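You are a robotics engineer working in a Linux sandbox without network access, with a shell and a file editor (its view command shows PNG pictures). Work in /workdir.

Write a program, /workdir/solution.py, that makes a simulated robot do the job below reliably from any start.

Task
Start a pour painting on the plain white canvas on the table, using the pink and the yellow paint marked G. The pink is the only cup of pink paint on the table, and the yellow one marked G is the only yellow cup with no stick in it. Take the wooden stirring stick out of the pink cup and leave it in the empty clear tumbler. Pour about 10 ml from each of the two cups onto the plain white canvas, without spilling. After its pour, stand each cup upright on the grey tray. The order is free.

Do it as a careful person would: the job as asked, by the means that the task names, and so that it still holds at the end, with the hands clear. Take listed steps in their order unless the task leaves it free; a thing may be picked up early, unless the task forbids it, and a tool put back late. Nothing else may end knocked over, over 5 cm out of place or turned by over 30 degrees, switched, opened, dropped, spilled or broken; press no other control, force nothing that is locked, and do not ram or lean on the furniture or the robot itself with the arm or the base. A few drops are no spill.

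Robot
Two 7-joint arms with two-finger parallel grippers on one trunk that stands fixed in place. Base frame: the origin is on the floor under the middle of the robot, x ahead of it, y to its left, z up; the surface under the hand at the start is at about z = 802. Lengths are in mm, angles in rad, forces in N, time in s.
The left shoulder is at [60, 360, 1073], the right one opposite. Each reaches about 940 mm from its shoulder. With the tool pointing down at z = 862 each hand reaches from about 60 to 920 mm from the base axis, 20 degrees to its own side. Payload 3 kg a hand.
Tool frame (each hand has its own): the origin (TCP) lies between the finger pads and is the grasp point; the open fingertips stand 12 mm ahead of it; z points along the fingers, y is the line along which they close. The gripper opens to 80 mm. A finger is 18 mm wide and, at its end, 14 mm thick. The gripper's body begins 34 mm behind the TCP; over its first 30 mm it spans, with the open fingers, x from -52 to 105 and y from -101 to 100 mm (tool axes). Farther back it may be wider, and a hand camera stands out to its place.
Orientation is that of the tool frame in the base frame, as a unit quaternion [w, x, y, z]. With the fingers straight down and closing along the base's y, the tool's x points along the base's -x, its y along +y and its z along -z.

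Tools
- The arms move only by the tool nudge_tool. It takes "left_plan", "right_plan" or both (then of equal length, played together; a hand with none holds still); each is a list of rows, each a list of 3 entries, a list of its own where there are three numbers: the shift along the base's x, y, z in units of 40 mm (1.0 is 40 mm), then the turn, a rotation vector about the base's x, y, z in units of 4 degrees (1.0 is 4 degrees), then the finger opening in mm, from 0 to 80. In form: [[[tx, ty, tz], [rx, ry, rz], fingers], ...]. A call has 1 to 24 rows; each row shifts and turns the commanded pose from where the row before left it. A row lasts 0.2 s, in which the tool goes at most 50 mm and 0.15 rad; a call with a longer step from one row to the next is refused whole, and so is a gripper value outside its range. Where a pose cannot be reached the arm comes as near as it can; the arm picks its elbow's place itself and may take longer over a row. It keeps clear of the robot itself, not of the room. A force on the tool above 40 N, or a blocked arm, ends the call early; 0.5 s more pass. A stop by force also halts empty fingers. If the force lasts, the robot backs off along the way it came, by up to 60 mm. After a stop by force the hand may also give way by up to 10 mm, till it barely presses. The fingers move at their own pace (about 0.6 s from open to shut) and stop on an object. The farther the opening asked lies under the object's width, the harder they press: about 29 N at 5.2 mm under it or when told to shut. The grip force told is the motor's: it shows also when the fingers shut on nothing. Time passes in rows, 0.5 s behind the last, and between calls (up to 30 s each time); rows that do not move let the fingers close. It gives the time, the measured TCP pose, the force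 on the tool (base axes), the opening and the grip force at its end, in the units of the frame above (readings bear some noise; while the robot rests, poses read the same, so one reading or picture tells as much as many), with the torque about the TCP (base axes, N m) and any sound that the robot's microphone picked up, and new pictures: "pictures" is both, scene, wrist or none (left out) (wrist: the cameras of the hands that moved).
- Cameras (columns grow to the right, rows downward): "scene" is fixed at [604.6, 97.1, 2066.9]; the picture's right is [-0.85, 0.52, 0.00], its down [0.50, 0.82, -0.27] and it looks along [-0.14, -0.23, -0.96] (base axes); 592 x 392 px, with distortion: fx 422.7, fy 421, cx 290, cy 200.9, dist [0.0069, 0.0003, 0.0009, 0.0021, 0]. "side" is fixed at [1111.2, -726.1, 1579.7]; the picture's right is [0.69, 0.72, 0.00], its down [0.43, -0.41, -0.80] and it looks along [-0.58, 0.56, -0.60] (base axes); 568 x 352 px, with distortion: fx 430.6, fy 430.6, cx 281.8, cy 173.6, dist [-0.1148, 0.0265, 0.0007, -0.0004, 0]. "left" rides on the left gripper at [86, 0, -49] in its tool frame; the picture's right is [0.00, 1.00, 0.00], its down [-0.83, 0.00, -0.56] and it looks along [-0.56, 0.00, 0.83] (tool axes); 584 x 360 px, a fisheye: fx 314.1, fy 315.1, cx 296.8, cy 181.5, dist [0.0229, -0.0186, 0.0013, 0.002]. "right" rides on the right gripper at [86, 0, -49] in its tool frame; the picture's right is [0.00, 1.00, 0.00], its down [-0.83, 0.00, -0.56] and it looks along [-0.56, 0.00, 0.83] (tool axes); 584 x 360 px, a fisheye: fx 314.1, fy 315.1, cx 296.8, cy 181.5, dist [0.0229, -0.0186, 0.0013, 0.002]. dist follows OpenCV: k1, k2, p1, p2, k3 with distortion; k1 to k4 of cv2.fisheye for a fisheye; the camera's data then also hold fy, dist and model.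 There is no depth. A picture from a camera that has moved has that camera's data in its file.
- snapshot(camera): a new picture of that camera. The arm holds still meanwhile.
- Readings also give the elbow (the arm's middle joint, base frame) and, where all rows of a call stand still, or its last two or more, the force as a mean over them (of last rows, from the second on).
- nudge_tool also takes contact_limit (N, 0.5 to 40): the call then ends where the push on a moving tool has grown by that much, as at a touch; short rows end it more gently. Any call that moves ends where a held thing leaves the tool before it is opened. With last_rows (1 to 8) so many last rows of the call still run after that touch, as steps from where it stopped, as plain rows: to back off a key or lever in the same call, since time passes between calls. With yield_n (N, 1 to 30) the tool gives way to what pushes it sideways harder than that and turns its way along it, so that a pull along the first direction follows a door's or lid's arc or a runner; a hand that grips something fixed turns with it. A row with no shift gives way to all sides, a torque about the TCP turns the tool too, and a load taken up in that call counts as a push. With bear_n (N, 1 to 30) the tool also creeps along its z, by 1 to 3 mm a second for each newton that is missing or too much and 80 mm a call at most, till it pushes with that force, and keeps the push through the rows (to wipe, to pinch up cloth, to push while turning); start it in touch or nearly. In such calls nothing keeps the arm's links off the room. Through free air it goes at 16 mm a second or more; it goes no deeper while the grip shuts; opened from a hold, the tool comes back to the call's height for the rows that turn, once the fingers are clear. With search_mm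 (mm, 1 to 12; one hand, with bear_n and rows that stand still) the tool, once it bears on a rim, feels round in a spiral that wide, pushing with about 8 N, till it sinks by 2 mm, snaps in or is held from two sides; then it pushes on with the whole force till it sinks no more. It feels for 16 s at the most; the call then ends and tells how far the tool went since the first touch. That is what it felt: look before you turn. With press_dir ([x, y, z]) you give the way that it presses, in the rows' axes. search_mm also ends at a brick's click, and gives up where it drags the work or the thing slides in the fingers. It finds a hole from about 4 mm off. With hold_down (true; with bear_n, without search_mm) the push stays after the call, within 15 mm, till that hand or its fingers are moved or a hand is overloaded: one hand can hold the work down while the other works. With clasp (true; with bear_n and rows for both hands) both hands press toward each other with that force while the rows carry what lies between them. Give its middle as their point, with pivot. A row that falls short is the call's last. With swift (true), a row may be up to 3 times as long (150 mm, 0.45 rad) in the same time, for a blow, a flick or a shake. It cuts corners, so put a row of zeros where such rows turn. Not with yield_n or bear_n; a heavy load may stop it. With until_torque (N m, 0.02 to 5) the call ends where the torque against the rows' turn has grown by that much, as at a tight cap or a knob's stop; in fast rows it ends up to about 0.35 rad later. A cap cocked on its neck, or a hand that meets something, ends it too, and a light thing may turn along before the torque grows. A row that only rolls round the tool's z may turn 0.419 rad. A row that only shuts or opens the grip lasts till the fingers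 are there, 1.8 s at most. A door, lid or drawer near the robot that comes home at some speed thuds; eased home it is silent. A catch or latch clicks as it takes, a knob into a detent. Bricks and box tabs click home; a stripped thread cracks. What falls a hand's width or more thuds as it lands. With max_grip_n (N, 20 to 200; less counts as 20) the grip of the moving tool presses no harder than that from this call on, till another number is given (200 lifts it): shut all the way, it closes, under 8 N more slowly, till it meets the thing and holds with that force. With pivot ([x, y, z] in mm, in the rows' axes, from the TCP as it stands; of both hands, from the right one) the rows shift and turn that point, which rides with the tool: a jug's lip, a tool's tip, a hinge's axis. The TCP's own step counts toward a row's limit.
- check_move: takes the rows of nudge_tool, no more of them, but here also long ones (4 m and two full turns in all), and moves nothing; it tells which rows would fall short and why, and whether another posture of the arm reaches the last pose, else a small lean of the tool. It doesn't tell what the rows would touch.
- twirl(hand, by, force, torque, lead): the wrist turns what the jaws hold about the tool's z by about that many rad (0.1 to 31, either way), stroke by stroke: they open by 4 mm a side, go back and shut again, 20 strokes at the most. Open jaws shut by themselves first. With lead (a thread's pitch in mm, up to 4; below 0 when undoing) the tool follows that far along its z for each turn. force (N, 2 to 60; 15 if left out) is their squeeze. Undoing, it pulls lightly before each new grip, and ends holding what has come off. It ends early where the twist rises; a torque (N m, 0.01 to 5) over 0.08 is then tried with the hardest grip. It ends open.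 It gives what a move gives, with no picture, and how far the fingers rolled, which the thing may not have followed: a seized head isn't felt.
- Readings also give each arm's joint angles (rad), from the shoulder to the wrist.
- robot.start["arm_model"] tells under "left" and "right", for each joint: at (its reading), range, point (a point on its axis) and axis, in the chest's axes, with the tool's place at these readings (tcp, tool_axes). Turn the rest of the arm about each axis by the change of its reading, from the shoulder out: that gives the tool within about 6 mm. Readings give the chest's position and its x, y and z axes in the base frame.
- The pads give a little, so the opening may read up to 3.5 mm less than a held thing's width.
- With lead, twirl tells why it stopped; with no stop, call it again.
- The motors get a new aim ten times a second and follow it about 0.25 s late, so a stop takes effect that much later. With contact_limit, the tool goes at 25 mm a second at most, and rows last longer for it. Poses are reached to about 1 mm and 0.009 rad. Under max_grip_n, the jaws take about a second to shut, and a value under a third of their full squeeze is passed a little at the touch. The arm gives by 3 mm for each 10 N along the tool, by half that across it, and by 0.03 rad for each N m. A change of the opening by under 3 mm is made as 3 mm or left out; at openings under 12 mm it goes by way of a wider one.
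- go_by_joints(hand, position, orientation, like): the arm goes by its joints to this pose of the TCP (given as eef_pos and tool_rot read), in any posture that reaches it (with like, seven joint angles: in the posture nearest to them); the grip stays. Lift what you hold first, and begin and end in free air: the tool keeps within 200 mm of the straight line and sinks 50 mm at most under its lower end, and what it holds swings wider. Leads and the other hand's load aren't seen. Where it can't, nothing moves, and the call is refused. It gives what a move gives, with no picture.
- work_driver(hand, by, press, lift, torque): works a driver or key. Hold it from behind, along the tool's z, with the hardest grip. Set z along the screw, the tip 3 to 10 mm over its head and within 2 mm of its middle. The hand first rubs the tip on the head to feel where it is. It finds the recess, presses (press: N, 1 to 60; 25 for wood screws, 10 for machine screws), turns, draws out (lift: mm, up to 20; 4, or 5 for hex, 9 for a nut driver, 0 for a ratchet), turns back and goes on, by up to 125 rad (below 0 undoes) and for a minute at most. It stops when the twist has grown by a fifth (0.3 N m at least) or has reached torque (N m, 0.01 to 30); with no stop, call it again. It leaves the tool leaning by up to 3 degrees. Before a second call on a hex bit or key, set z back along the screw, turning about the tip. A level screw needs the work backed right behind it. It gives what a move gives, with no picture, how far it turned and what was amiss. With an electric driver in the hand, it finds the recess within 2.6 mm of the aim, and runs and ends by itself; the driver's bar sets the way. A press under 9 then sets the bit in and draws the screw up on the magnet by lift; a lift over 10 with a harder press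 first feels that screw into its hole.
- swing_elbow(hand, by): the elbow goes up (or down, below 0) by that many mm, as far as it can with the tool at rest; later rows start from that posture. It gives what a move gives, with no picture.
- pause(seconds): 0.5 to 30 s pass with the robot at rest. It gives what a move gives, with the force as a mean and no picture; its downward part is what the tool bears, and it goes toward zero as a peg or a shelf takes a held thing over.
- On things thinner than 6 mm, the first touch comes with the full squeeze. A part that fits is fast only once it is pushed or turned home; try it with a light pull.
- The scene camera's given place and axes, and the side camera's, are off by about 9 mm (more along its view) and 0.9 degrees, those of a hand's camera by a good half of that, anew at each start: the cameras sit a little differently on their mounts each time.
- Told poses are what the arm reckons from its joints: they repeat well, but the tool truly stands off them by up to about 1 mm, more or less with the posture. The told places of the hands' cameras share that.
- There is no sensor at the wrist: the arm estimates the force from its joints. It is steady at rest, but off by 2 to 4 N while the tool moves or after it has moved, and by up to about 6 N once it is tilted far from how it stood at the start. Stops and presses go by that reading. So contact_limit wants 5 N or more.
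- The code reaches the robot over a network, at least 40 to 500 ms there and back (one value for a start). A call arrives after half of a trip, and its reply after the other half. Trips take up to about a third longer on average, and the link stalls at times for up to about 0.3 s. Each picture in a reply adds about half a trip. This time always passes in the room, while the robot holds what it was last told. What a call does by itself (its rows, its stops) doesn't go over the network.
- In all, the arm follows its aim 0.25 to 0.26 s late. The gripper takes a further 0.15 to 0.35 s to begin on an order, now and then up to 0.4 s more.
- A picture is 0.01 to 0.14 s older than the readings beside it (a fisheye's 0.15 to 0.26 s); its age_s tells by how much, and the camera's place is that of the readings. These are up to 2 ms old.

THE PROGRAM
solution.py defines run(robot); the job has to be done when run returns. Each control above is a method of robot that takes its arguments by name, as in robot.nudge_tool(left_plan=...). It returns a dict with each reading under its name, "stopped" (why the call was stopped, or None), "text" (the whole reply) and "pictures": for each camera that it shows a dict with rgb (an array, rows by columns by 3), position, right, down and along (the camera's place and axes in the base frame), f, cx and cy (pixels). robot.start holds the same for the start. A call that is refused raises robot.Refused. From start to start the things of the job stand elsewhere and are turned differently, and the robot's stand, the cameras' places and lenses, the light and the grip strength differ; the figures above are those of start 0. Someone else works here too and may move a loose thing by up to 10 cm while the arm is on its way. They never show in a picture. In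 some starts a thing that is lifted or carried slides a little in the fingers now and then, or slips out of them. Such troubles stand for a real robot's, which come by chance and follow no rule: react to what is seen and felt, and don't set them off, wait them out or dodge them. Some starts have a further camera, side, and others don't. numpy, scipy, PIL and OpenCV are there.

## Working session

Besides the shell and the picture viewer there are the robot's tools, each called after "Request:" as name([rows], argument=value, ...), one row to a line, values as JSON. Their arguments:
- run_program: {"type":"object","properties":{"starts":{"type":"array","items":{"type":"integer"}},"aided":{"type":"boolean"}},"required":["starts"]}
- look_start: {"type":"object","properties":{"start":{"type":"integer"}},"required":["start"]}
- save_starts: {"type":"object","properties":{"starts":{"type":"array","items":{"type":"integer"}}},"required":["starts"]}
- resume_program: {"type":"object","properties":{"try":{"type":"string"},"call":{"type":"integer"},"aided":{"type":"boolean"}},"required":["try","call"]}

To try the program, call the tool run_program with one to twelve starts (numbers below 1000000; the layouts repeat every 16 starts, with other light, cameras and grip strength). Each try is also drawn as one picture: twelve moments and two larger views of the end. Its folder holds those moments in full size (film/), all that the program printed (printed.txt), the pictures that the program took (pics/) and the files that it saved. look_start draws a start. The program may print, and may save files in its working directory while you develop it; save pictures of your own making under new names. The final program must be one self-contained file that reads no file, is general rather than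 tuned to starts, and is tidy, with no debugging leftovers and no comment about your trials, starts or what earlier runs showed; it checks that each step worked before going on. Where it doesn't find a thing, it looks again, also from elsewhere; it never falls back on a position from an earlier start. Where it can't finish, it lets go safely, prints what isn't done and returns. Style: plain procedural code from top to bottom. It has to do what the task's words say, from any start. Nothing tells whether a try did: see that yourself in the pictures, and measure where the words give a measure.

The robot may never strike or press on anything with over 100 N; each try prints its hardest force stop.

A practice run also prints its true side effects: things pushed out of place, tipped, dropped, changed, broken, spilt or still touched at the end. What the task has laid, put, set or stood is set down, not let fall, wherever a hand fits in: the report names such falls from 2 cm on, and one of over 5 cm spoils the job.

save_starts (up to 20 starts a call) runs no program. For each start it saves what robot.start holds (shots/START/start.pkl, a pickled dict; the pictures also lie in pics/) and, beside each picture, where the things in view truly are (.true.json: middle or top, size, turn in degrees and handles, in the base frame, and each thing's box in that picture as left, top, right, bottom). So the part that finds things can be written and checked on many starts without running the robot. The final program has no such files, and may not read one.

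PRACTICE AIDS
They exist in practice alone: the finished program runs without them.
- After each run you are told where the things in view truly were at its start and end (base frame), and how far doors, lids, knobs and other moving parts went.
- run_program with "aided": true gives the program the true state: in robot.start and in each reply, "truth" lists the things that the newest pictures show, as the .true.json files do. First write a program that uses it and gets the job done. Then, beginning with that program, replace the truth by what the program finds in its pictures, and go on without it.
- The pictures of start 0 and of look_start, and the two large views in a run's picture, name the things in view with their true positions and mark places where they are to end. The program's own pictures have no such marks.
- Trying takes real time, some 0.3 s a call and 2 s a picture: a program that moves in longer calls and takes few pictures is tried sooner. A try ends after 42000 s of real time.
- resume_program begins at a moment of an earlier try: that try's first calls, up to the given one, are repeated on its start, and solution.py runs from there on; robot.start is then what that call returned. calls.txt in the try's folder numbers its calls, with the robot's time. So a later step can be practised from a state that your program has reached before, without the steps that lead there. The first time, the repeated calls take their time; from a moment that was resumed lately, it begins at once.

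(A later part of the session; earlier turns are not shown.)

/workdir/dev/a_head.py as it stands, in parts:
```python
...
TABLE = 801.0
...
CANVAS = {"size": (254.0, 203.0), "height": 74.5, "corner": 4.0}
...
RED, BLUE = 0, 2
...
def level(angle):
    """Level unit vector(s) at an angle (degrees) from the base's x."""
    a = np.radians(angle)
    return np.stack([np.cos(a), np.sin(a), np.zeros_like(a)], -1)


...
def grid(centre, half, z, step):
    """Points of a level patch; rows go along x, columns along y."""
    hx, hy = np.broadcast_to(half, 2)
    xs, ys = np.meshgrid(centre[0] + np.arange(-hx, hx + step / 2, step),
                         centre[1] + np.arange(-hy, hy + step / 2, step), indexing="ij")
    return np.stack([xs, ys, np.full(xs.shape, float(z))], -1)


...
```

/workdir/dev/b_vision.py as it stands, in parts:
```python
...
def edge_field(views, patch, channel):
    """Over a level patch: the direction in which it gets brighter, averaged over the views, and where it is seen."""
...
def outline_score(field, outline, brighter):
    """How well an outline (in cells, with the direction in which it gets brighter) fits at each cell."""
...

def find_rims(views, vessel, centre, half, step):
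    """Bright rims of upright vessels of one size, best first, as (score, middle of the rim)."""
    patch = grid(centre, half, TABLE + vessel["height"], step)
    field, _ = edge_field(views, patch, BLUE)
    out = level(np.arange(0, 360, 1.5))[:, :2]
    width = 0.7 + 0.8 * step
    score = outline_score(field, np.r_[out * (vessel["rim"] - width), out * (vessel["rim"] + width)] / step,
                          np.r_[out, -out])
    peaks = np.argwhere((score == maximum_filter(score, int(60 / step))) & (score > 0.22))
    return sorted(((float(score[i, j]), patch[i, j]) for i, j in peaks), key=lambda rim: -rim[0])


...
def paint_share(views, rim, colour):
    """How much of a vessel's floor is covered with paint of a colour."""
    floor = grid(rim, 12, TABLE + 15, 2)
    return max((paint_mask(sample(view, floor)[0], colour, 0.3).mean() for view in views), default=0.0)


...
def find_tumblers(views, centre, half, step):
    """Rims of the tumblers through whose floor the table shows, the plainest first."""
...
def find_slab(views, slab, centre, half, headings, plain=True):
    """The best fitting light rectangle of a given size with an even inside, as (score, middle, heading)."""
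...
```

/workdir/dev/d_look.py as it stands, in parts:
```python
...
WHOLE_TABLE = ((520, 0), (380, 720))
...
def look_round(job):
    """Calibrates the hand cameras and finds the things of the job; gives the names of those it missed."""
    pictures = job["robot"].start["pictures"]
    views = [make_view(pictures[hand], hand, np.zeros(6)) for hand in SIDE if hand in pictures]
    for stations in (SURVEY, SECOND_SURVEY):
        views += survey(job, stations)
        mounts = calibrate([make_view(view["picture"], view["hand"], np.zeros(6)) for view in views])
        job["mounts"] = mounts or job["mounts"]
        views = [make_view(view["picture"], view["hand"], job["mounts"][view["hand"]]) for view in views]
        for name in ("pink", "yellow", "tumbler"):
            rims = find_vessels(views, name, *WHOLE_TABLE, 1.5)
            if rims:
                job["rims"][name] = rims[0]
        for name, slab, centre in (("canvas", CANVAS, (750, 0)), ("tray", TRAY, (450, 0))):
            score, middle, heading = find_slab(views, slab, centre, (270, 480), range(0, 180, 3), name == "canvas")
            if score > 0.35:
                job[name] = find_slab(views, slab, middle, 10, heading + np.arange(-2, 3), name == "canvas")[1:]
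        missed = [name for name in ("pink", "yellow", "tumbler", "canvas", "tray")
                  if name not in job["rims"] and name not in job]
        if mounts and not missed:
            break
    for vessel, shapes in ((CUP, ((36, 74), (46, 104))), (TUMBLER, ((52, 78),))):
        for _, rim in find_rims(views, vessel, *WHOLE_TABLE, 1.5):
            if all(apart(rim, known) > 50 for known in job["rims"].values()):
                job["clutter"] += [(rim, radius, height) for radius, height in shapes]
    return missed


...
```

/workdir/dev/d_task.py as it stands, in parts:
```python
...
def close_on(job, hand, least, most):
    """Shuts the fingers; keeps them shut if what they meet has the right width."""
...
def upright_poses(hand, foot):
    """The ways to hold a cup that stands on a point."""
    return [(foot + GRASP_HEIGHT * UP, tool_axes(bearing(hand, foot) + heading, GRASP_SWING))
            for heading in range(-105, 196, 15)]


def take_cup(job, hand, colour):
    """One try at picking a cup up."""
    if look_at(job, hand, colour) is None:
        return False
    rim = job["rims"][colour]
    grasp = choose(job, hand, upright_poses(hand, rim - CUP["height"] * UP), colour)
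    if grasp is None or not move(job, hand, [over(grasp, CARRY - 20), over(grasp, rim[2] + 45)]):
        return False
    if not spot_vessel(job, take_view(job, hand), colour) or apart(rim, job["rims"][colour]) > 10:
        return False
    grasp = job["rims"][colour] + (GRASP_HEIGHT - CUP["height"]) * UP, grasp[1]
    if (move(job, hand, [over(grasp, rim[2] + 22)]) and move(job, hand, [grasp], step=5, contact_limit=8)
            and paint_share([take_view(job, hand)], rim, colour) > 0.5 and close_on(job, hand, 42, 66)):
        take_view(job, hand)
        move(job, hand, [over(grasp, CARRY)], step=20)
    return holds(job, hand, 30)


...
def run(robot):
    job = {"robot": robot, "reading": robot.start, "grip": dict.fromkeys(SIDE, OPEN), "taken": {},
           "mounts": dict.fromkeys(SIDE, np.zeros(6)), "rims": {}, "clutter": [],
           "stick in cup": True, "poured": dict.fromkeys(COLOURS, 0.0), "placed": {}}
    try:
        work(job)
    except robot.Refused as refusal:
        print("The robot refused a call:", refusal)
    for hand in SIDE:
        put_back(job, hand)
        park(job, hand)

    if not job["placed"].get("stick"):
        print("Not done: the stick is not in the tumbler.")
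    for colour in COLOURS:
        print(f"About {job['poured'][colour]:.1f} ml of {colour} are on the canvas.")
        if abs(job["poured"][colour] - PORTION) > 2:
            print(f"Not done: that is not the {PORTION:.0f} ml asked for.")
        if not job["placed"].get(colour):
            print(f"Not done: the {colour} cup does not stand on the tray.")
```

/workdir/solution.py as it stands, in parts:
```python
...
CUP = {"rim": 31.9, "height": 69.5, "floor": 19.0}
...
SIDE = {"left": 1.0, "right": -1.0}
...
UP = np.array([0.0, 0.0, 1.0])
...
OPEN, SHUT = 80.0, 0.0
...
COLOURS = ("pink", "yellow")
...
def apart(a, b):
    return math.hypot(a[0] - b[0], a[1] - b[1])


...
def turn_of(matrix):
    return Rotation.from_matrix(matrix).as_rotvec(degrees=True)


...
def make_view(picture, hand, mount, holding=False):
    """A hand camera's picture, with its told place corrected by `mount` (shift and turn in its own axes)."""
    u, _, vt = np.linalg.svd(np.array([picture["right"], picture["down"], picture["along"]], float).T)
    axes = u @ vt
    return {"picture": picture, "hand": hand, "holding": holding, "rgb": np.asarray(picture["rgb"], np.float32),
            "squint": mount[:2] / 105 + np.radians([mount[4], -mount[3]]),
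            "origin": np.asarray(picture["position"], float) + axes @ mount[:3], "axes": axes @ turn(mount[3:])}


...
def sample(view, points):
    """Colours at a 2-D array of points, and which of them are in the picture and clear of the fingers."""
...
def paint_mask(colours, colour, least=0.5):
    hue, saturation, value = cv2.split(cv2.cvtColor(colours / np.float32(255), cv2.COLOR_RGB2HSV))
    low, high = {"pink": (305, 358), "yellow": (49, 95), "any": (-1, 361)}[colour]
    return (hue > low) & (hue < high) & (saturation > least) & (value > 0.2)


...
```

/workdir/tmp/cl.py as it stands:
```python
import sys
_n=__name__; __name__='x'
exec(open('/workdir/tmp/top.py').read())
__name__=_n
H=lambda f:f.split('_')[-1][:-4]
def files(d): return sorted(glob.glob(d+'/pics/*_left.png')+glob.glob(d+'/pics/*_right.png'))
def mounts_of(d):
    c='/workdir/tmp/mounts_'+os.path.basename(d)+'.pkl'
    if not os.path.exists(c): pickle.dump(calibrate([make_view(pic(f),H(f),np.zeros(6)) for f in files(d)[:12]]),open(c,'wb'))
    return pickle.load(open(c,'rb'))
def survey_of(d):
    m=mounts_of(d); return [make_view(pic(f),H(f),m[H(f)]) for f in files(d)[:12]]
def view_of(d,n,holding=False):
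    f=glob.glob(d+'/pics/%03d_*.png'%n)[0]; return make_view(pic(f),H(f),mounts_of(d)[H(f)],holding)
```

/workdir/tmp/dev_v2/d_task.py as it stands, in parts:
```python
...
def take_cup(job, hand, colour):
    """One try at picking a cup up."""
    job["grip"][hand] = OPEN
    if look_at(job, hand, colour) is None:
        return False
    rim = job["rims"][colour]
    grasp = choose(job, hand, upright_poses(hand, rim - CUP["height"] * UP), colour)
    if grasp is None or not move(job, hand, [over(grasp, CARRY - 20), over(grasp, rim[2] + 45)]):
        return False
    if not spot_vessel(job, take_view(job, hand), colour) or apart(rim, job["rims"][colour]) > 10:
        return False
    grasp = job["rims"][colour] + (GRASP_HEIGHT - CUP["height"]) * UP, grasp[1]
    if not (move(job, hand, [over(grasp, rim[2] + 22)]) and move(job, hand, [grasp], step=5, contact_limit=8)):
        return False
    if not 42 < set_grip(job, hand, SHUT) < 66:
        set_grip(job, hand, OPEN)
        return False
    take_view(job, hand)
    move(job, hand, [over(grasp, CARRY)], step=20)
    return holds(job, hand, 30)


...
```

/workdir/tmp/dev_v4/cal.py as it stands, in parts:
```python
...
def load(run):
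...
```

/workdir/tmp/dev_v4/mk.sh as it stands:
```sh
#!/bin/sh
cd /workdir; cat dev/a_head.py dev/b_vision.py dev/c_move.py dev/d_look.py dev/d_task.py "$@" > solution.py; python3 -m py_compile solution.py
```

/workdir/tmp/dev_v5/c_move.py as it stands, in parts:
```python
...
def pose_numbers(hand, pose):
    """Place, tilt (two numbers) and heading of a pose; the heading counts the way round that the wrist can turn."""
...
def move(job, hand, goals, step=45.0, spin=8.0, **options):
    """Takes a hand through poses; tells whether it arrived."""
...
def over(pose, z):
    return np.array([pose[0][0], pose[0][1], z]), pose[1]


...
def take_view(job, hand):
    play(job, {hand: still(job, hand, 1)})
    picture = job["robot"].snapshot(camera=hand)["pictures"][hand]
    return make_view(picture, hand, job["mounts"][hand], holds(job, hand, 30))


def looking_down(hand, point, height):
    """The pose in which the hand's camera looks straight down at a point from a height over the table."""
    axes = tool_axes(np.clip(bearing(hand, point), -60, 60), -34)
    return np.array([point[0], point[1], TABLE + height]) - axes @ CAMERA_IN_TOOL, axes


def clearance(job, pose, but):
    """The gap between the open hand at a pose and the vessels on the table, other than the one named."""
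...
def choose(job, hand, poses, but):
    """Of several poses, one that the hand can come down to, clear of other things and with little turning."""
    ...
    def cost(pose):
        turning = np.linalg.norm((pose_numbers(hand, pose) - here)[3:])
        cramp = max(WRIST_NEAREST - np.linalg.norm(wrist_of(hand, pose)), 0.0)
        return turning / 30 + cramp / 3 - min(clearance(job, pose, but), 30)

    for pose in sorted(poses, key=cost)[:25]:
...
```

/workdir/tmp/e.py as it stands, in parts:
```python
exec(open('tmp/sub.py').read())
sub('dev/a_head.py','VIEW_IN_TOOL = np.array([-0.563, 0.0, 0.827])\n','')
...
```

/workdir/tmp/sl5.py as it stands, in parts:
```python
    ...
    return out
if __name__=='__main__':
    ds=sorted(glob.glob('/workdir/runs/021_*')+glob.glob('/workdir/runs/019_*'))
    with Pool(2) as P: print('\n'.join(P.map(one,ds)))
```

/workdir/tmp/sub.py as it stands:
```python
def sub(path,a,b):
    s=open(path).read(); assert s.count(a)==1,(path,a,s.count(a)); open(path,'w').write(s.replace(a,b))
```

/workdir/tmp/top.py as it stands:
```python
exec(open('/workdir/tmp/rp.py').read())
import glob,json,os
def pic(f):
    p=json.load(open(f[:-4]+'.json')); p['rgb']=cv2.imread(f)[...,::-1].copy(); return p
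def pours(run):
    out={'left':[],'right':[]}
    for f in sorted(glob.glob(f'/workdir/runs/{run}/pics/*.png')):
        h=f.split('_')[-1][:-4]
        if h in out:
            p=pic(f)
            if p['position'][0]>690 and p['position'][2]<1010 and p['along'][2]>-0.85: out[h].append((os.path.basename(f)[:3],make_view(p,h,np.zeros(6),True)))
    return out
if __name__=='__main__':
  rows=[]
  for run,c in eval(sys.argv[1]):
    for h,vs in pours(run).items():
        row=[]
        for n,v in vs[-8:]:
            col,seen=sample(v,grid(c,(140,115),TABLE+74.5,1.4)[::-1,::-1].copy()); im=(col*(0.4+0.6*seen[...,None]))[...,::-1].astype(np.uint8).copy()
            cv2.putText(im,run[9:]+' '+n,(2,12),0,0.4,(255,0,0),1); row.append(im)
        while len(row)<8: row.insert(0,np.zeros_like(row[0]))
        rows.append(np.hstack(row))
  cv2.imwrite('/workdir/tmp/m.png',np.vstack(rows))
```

View /workdir/tmp/m.png

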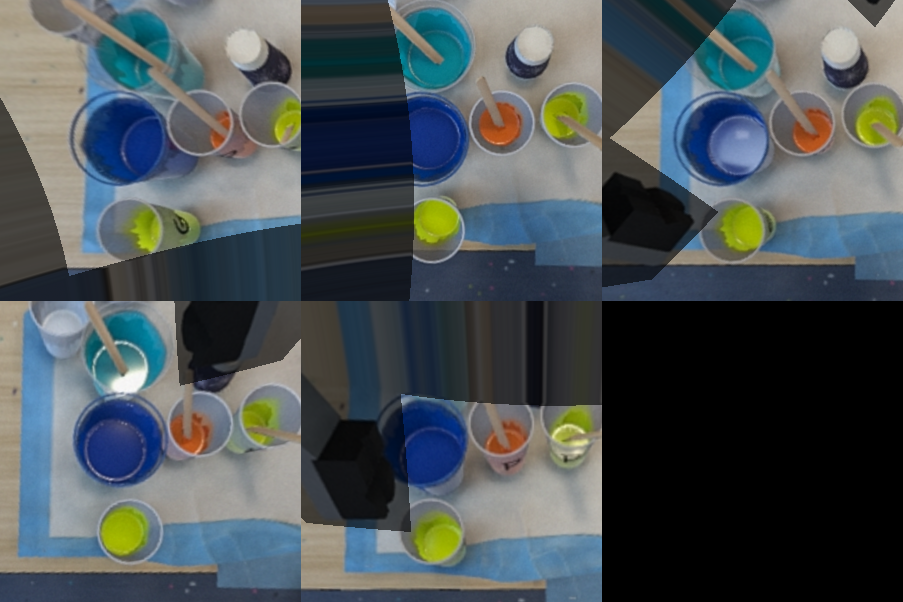

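```bash
cd /workdir; cat > tmp/ft.py <<'E'
exec(open('/workdir/tmp/cl.py').read())
from multiprocessing import Pool
def one(d):
    cv2.setNumThreads(1)
    views=survey_of(d); step=1.5
    c=find_slab(views,CANVAS,(850,0),(80,130),[-1])[1]
    truth=[c+[-211,417,0],c+[-118,410,0]]
    out=level(np.arange(0,360,1.5))[:,:2]; res=os.path.basename(d)[9:].ljust(7)
    patch=grid(*WHOLE_TABLE,TABLE+72,step)
    S={}
    f,_=edge_field(views,patch,RED)
    S['dark']=-outline_score(f,np.r_[out*44.2,out*48]/step,np.r_[out,-out])
    S['step']=outline_score(f,out*47.5/step,out)
    T=0;N=0
    for v in views:
        g,seen=edge_field([v],patch,RED); T=T+np.stack([g[...,0]**2-g[...,1]**2,2*g[...,0]*g[...,1]],-1); N=N+seen
    T=(T/np.maximum(N,1)[...,None]).astype(np.float32)
    o2=level(2*np.arange(0,360,1.5))[:,:2]
    S['uns']=outline_score(T,np.r_[out*44.2,out*48]/step,np.r_[o2,o2])
    empty=find_tumblers(views,*WHOLE_TABLE,1.5)[0]
    for k,s in S.items():
        D=[np.linalg.norm((patch-t)[...,:2],axis=-1) for t in truth+[empty]]
        other=np.where(np.min(D,0)>30,s,0); at=np.unravel_index(other.argmax(),s.shape)
        res+=' | %s %.2f %.2f / %.2f %s'%(k,s[D[0]<6].max(),s[D[1]<6].max(),other.max(),(patch[at]-c)[:2].astype(int))
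    return res
if __name__=='__main__':
    ds=sorted(glob.glob('/workdir/runs/021_*')+glob.glob('/workdir/runs/033_*'))
    with Pool(2) as P: print('\n'.join(P.map(one,ds)))
E
OMP_NUM_THREADS=1 python3 tmp/ft.py
```

```text
1008    | dark 0.36 0.01 / 0.14 [  5 402] | step 0.77 0.28 / 0.25 [ 44 381] | uns 0.68 0.35 / 0.30 [  0 402]
123463  | dark 0.27 -0.03 / 0.18 [-578 -161] | step 0.80 0.29 / 0.24 [-231 -450] | uns 0.64 0.31 / 0.26 [-575 -158]
2049    | dark 0.30 -0.01 / 0.14 [  21 -621] | step 0.76 0.26 / 0.24 [-168   -9] | uns 0.60 0.30 / 0.29 [  0 399]
250009  | dark 0.37 0.04 / 0.16 [-663 -548] | step 0.81 0.35 / 0.32 [-212  386] | uns 0.69 0.35 / 0.26 [  0 402]
31      | dark 0.38 -0.00 / 0.15 [-366  360] | step 0.80 0.28 / 0.26 [ -5 404] | uns 0.65 0.35 / 0.27 [  0 404]
37      | dark 0.35 0.01 / 0.13 [-680 -543] | step 0.69 0.34 / 0.27 [-181  282] | uns 0.62 0.35 / 0.20 [-175  338]
400011  | dark 0.29 0.02 / 0.14 [-701  511] | step 0.67 0.33 / 0.30 [-209  382] | uns 0.59 0.30 / 0.21 [-203  387]
4242    | dark 0.37 0.06 / 0.16 [-293  396] | step 0.75 0.25 / 0.36 [ -3 403] | uns 0.68 0.32 / 0.29 [  0 402]
50003   | dark 0.31 -0.01 / 0.15 [-571  256] | step 0.74 0.30 / 0.27 [-208  383] | uns 0.63 0.29 / 0.24 [-577  275]
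654333  | dark 0.30 -0.01 / 0.14 [-378 -255] | step 0.81 0.26 / 0.26 [  0 602] | uns 0.62 0.30 / 0.23 [  0 402]
70006   | dark 0.33 0.02 / 0.14 [-623  671] | step 0.79 0.28 / 0.24 [-120 -323] | uns 0.66 0.32 / 0.25 [  0 402]
999998  | dark 0.34 -0.00 / 0.15 [-393 -259] | step 0.81 0.29 / 0.32 [-213  386] | uns 0.66 0.31 / 0.25 [  0 404]
1101    | dark 0.35 -0.00 / 0.15 [ 11 620] | step 0.81 0.29 / 0.29 [ 44 380] | uns 0.65 0.34 / 0.27 [  0 404]
12      | dark 0.20 -0.04 / 0.16 [-579 -159] | step 0.76 0.32 / 0.27 [-633  152] | uns 0.60 0.29 / 0.27 [-518  269]
160002  | dark 0.39 0.01 / 0.14 [-566  529] | step 0.83 0.27 / 0.28 [-213  387] | uns 0.68 0.31 / 0.27 [  0 402]
20015   | dark 0.35 0.02 / 0.15 [-384 -254] | step 0.78 0.26 / 0.26 [-216  387] | uns 0.66 0.34 / 0.28 [  0 402]
320016  | dark 0.29 0.02 / 0.12 [-489  336] | step 0.78 0.30 / 0.27 [-182  612] | uns 0.63 0.29 / 0.22 [-485  359]
3210    | dark 0.31 0.04 / 0.14 [-625  626] | step 0.73 0.34 / 0.26 [-643  612] | uns 0.61 0.33 / 0.25 [ -1 404]
4       | dark 0.30 0.00 / 0.13 [-373  345] | step 0.77 0.28 / 0.25 [-206  386] | uns 0.64 0.31 / 0.21 [-370  354]
53      | dark 0.33 0.01 / 0.15 [-180  335] | step 0.74 0.31 / 0.27 [-207  386] | uns 0.67 0.35 / 0.23 [-385  458]
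7774    | dark 0.36 0.02 / 0.19 [-393 -262] | step 0.75 0.29 / 0.35 [ -2 403] | uns 0.67 0.32 / 0.31 [  2 403]
777777  | dark 0.27 -0.02 / 0.15 [-452  281] | step 0.79 0.29 / 0.25 [-659  396] | uns 0.60 0.28 / 0.21 [  0 402]
8       | dark 0.31 0.02 / 0.13 [-209 -703] | step 0.63 0.30 / 0.28 [-208  382] | uns 0.64 0.33 / 0.20 [-451  349]
81925   | dark 0.27 0.02 / 0.13 [-384 -255] | step 0.69 0.33 / 0.31 [-208  384] | uns 0.59 0.31 / 0.23 [-373  462]
```

```bash
cd /workdir && mkdir -p tmp/dev_v6 && cp dev/[a-d]_*.py tmp/dev_v6/ && python3 - <<'E'
exec(open('tmp/sub.py').read())
sub('dev/b_vision.py','''def find_rims(views''','''def peaks(score, patch, step, least):
    """The places of a patch that score best in their neighbourhood, best first, as (score, place)."""
    cells = np.argwhere((score == maximum_filter(score, int(60 / step))) & (score > least))
    return sorted(((float(score[i, j]), patch[i, j]) for i, j in cells), key=lambda peak: -peak[0])


def find_rims(views''')
sub('dev/b_vision.py','''    peaks = np.argwhere((score == maximum_filter(score, int(60 / step))) & (score > 0.22))
    return sorted(((float(score[i, j]), patch[i, j]) for i, j in peaks), key=lambda rim: -rim[0])
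''','''    return peaks(score, patch, step, 0.22)


def find_dark_rims(views, vessel, centre, half, step):
    """Like find_rims, for clear vessels with dark paint in them."""
    patch = grid(centre, half, TABLE + vessel["height"], step)
    field, _ = edge_field(views, patch, RED)
    out = level(np.arange(0, 360, 1.5))[:, :2]
    return peaks(outline_score(field, out * (vessel["rim"] + 1.5) / step, out), patch, step, 0.48)
''')
sub('dev/d_look.py','''        for _, rim in find_rims(views, vessel, *WHOLE_TABLE, 1.5):
''','''        for _, rim in find_rims(views, vessel, *WHOLE_TABLE, 1.5) + find_dark_rims(views, vessel, *WHOLE_TABLE, 1.5):
''')
sub('dev/c_move.py','''        return turning / 30 + cramp / 3 - min(clearance(job, pose, but), 30)
''','''        bumped = any(apart(place, pose[0]) < 15 and np.linalg.norm(turn_of(axes @ pose[1].T)) < 35
                     for place, axes in job["bumped"])
        return turning / 30 + cramp / 3 + 40 * bumped - min(clearance(job, pose, but), 30)
''')
sub('dev/d_task.py','''    if (move(job, hand, [over(grasp, rim[2] + 22)]) and move(job, hand, [grasp], step=5, contact_limit=8)
            and paint_share([take_view(job, hand)], rim, colour) > 0.5 and close_on(job, hand, 42, 66)):
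''','''    if not (move(job, hand, [over(grasp, rim[2] + 22)]) and move(job, hand, [grasp], step=5, contact_limit=8)):
        job["bumped"].append(grasp)
    elif paint_share([take_view(job, hand)], rim, colour) > 0.5 and close_on(job, hand, 42, 66):
''')
sub('dev/d_task.py','''"rims": {}, "clutter": [],
''','''"rims": {}, "clutter": [], "bumped": [],
''')
E
sh dev/mk.sh; awk 'length>120' solution.py
cat > tmp/ch.py <<'E'
exec(open('/workdir/tmp/cl.py').read())
from multiprocessing import Pool
class R:
    def check_move(self,**k): return {'text':''}
def one(d):
    cv2.setNumThreads(1)
    vs=survey_of(d); r=R(); r.start={'pictures':{v['hand']:v['picture'] for v in vs[:2]}}
    globals()['survey']=lambda job,st: vs[2:]; globals()['calibrate']=lambda v: mounts_of(d)
    job={"robot": r,"grip": dict.fromkeys(SIDE, OPEN),"mounts": dict.fromkeys(SIDE, np.zeros(6)), "rims": {}, "clutter": [], "bumped": []}
    missed=look_round(job); c=job['canvas'][0]
    res=os.path.basename(d)[9:].ljust(7)+'L%-2d'%(int(d.split('start')[1])%16)+str(missed)
    known=np.array([(-211,417),(-118,410),(-211,96),(-186,265),(-195,337),(-211,-124),(-210,-193),(-222,-370),(-214,-456),(-74,477)])
    cl=np.array([(r-c)[:2] for r,_,_ in job['clutter']])
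    D=np.linalg.norm(cl[:,None]-known,axis=-1)
    res+=' missing %s extra %s'%(np.where(D.min(0)>8)[0],{tuple((cl[i]+c[:2]).astype(int).tolist()) for i in np.where(D.min(1)>8)[0]})
    for col in COLOURS:
        rim=job['rims'][col]; hand='left' if rim[1]>0 else 'right'
        p,a=looking_down(hand,rim,280); q=Rotation.from_matrix(a).as_quat(); job['reading']={hand+'_eef_pos':p,hand+'_tool_rot':[q[3],*q[:3]]}
        g=choose(job,hand,upright_poses(hand,rim-CUP['height']*UP),col)
        res+=' | %s h%.0f cl %.0f'%(col[0],pose_numbers(hand,g)[5],clearance(job,g,col))
    return res
if __name__=='__main__':
    ds=sorted(sum([glob.glob('/workdir/runs/'+p+'_*') for p in sys.argv[1:]],[]))
    for d in ds: mounts_of(d)
    with Pool(2) as P: print('\n'.join(P.map(one,ds)))
E
OMP_NUM_THREADS=1 python3 tmp/ch.py 021 033
```

```text
1008   L0 [] missing [] extra {(723, 394)} | p h43 cl 36 | y h-4 cl 119
123463 L7 [] missing [1] extra set() | p h36 cl 35 | y h-8 cl 55
2049   L1 [] missing [1] extra set() | p h43 cl 35 | y h-14 cl 80
250009 L9 [] missing [1] extra set() | p h40 cl 38 | y h-4 cl 62
31     L15[] missing [] extra {(722, 394)} | p h43 cl 35 | y h-0 cl 38
37     L5 [] missing [1] extra {(770, 394)} | p h41 cl 36 | y h-1 cl 38
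400011 L11[] missing [1] extra {(768, 445)} | p h32 cl 30 | y h-2 cl 225
4242   L2 [] missing [1] extra set() | p h34 cl 34 | y h176 cl 24
50003  L3 [] missing [1] extra {(770, 346)} | p h35 cl 34 | y h-32 cl 201
654333 L13[] missing [1] extra {(720, 396)} | p h43 cl 35 | y h7 cl 112
70006  L6 [] missing [1] extra {(720, 396)} | p h43 cl 35 | y h-15 cl 42
999998 L14[] missing [1] extra {(723, 442)} | p h34 cl 32 | y h21 cl 128
1101   L13[] missing [1] extra {(725, 394)} | p h43 cl 35 | y h7 cl 112
12     L12[] missing [] extra {(636, 352)} | p h36 cl 37 | y h-31 cl 153
160002 L2 [] missing [1] extra {(722, 445)} | p h34 cl 32 | y h191 cl 27
20015  L15[] missing [1] extra {(722, 394)} | p h43 cl 34 | y h-0 cl 38
320016 L0 [] missing [1] extra {(720, 394)} | p h43 cl 36 | y h-4 cl 117
3210   L10[] missing [1] extra {(723, 396)} | p h43 cl 36 | y h-27 cl 212
4      L4 [] missing [1] extra set() | p h35 cl 36 | y h-9 cl 33
53     L5 [] missing [] extra {(767, 396)} | p h41 cl 36 | y h-1 cl 38
7774   L14[] missing [1] extra {(725, 444)} | p h34 cl 34 | y h21 cl 122
777777 L1 [] missing [1 8] extra {(722, 394)} | p h43 cl 35 | y h-14 cl 81
8      L8 [] missing [] extra set() | p h32 cl 31 | y h7 cl 97
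81925  L5 [] missing [1] extra {(768, 396)} | p h41 cl 36 | y h-1 cl 38
```

```bash
cd /workdir && cp solution.py tmp/solution_v7.py; md5sum solution.py; cat > tmp/endv.py <<'E'
exec(open('/workdir/tmp/cl.py').read())
ims=[]
for d in sorted(glob.glob('/workdir/runs/'+sys.argv[1]+'_*')):
    c=find_slab(survey_of(d),CANVAS,(850,0),(80,130),[-1])[1]
    vs=[f for f in files(d) if abs(json.load(open(f[:-4]+'.json'))['position'][2]-1222)<12 and abs(json.load(open(f[:-4]+'.json'))['position'][1])>440]
    v=make_view(pic(vs[-1]),H(vs[-1]),mounts_of(d)[H(vs[-1])])
    P=grid(c,(150,125),c[2],1)[::-1,::-1].copy()
    col,seen=sample(v,P); im=col[...,::-1].astype(np.uint8).copy()
    inside=(np.abs(P-c)[...,:2]<[125,99]).all(-1)
    cv2.putText(im,os.path.basename(d)[9:]+' %d %d'%tuple((paint_mask(col,k,0.45)&inside).sum() for k in COLOURS),(2,14),0,0.5,(255,0,0),1); ims.append(im)
while len(ims)%6: ims.append(ims[0]*0)
cv2.imwrite('/workdir/tmp/m.png',np.vstack([np.hstack(ims[i:i+6]) for i in range(0,len(ims),6)]))
E
python3 tmp/endv.py 033
```

```text
139f3492f737bcb2d22e8910de643614  solution.py
```

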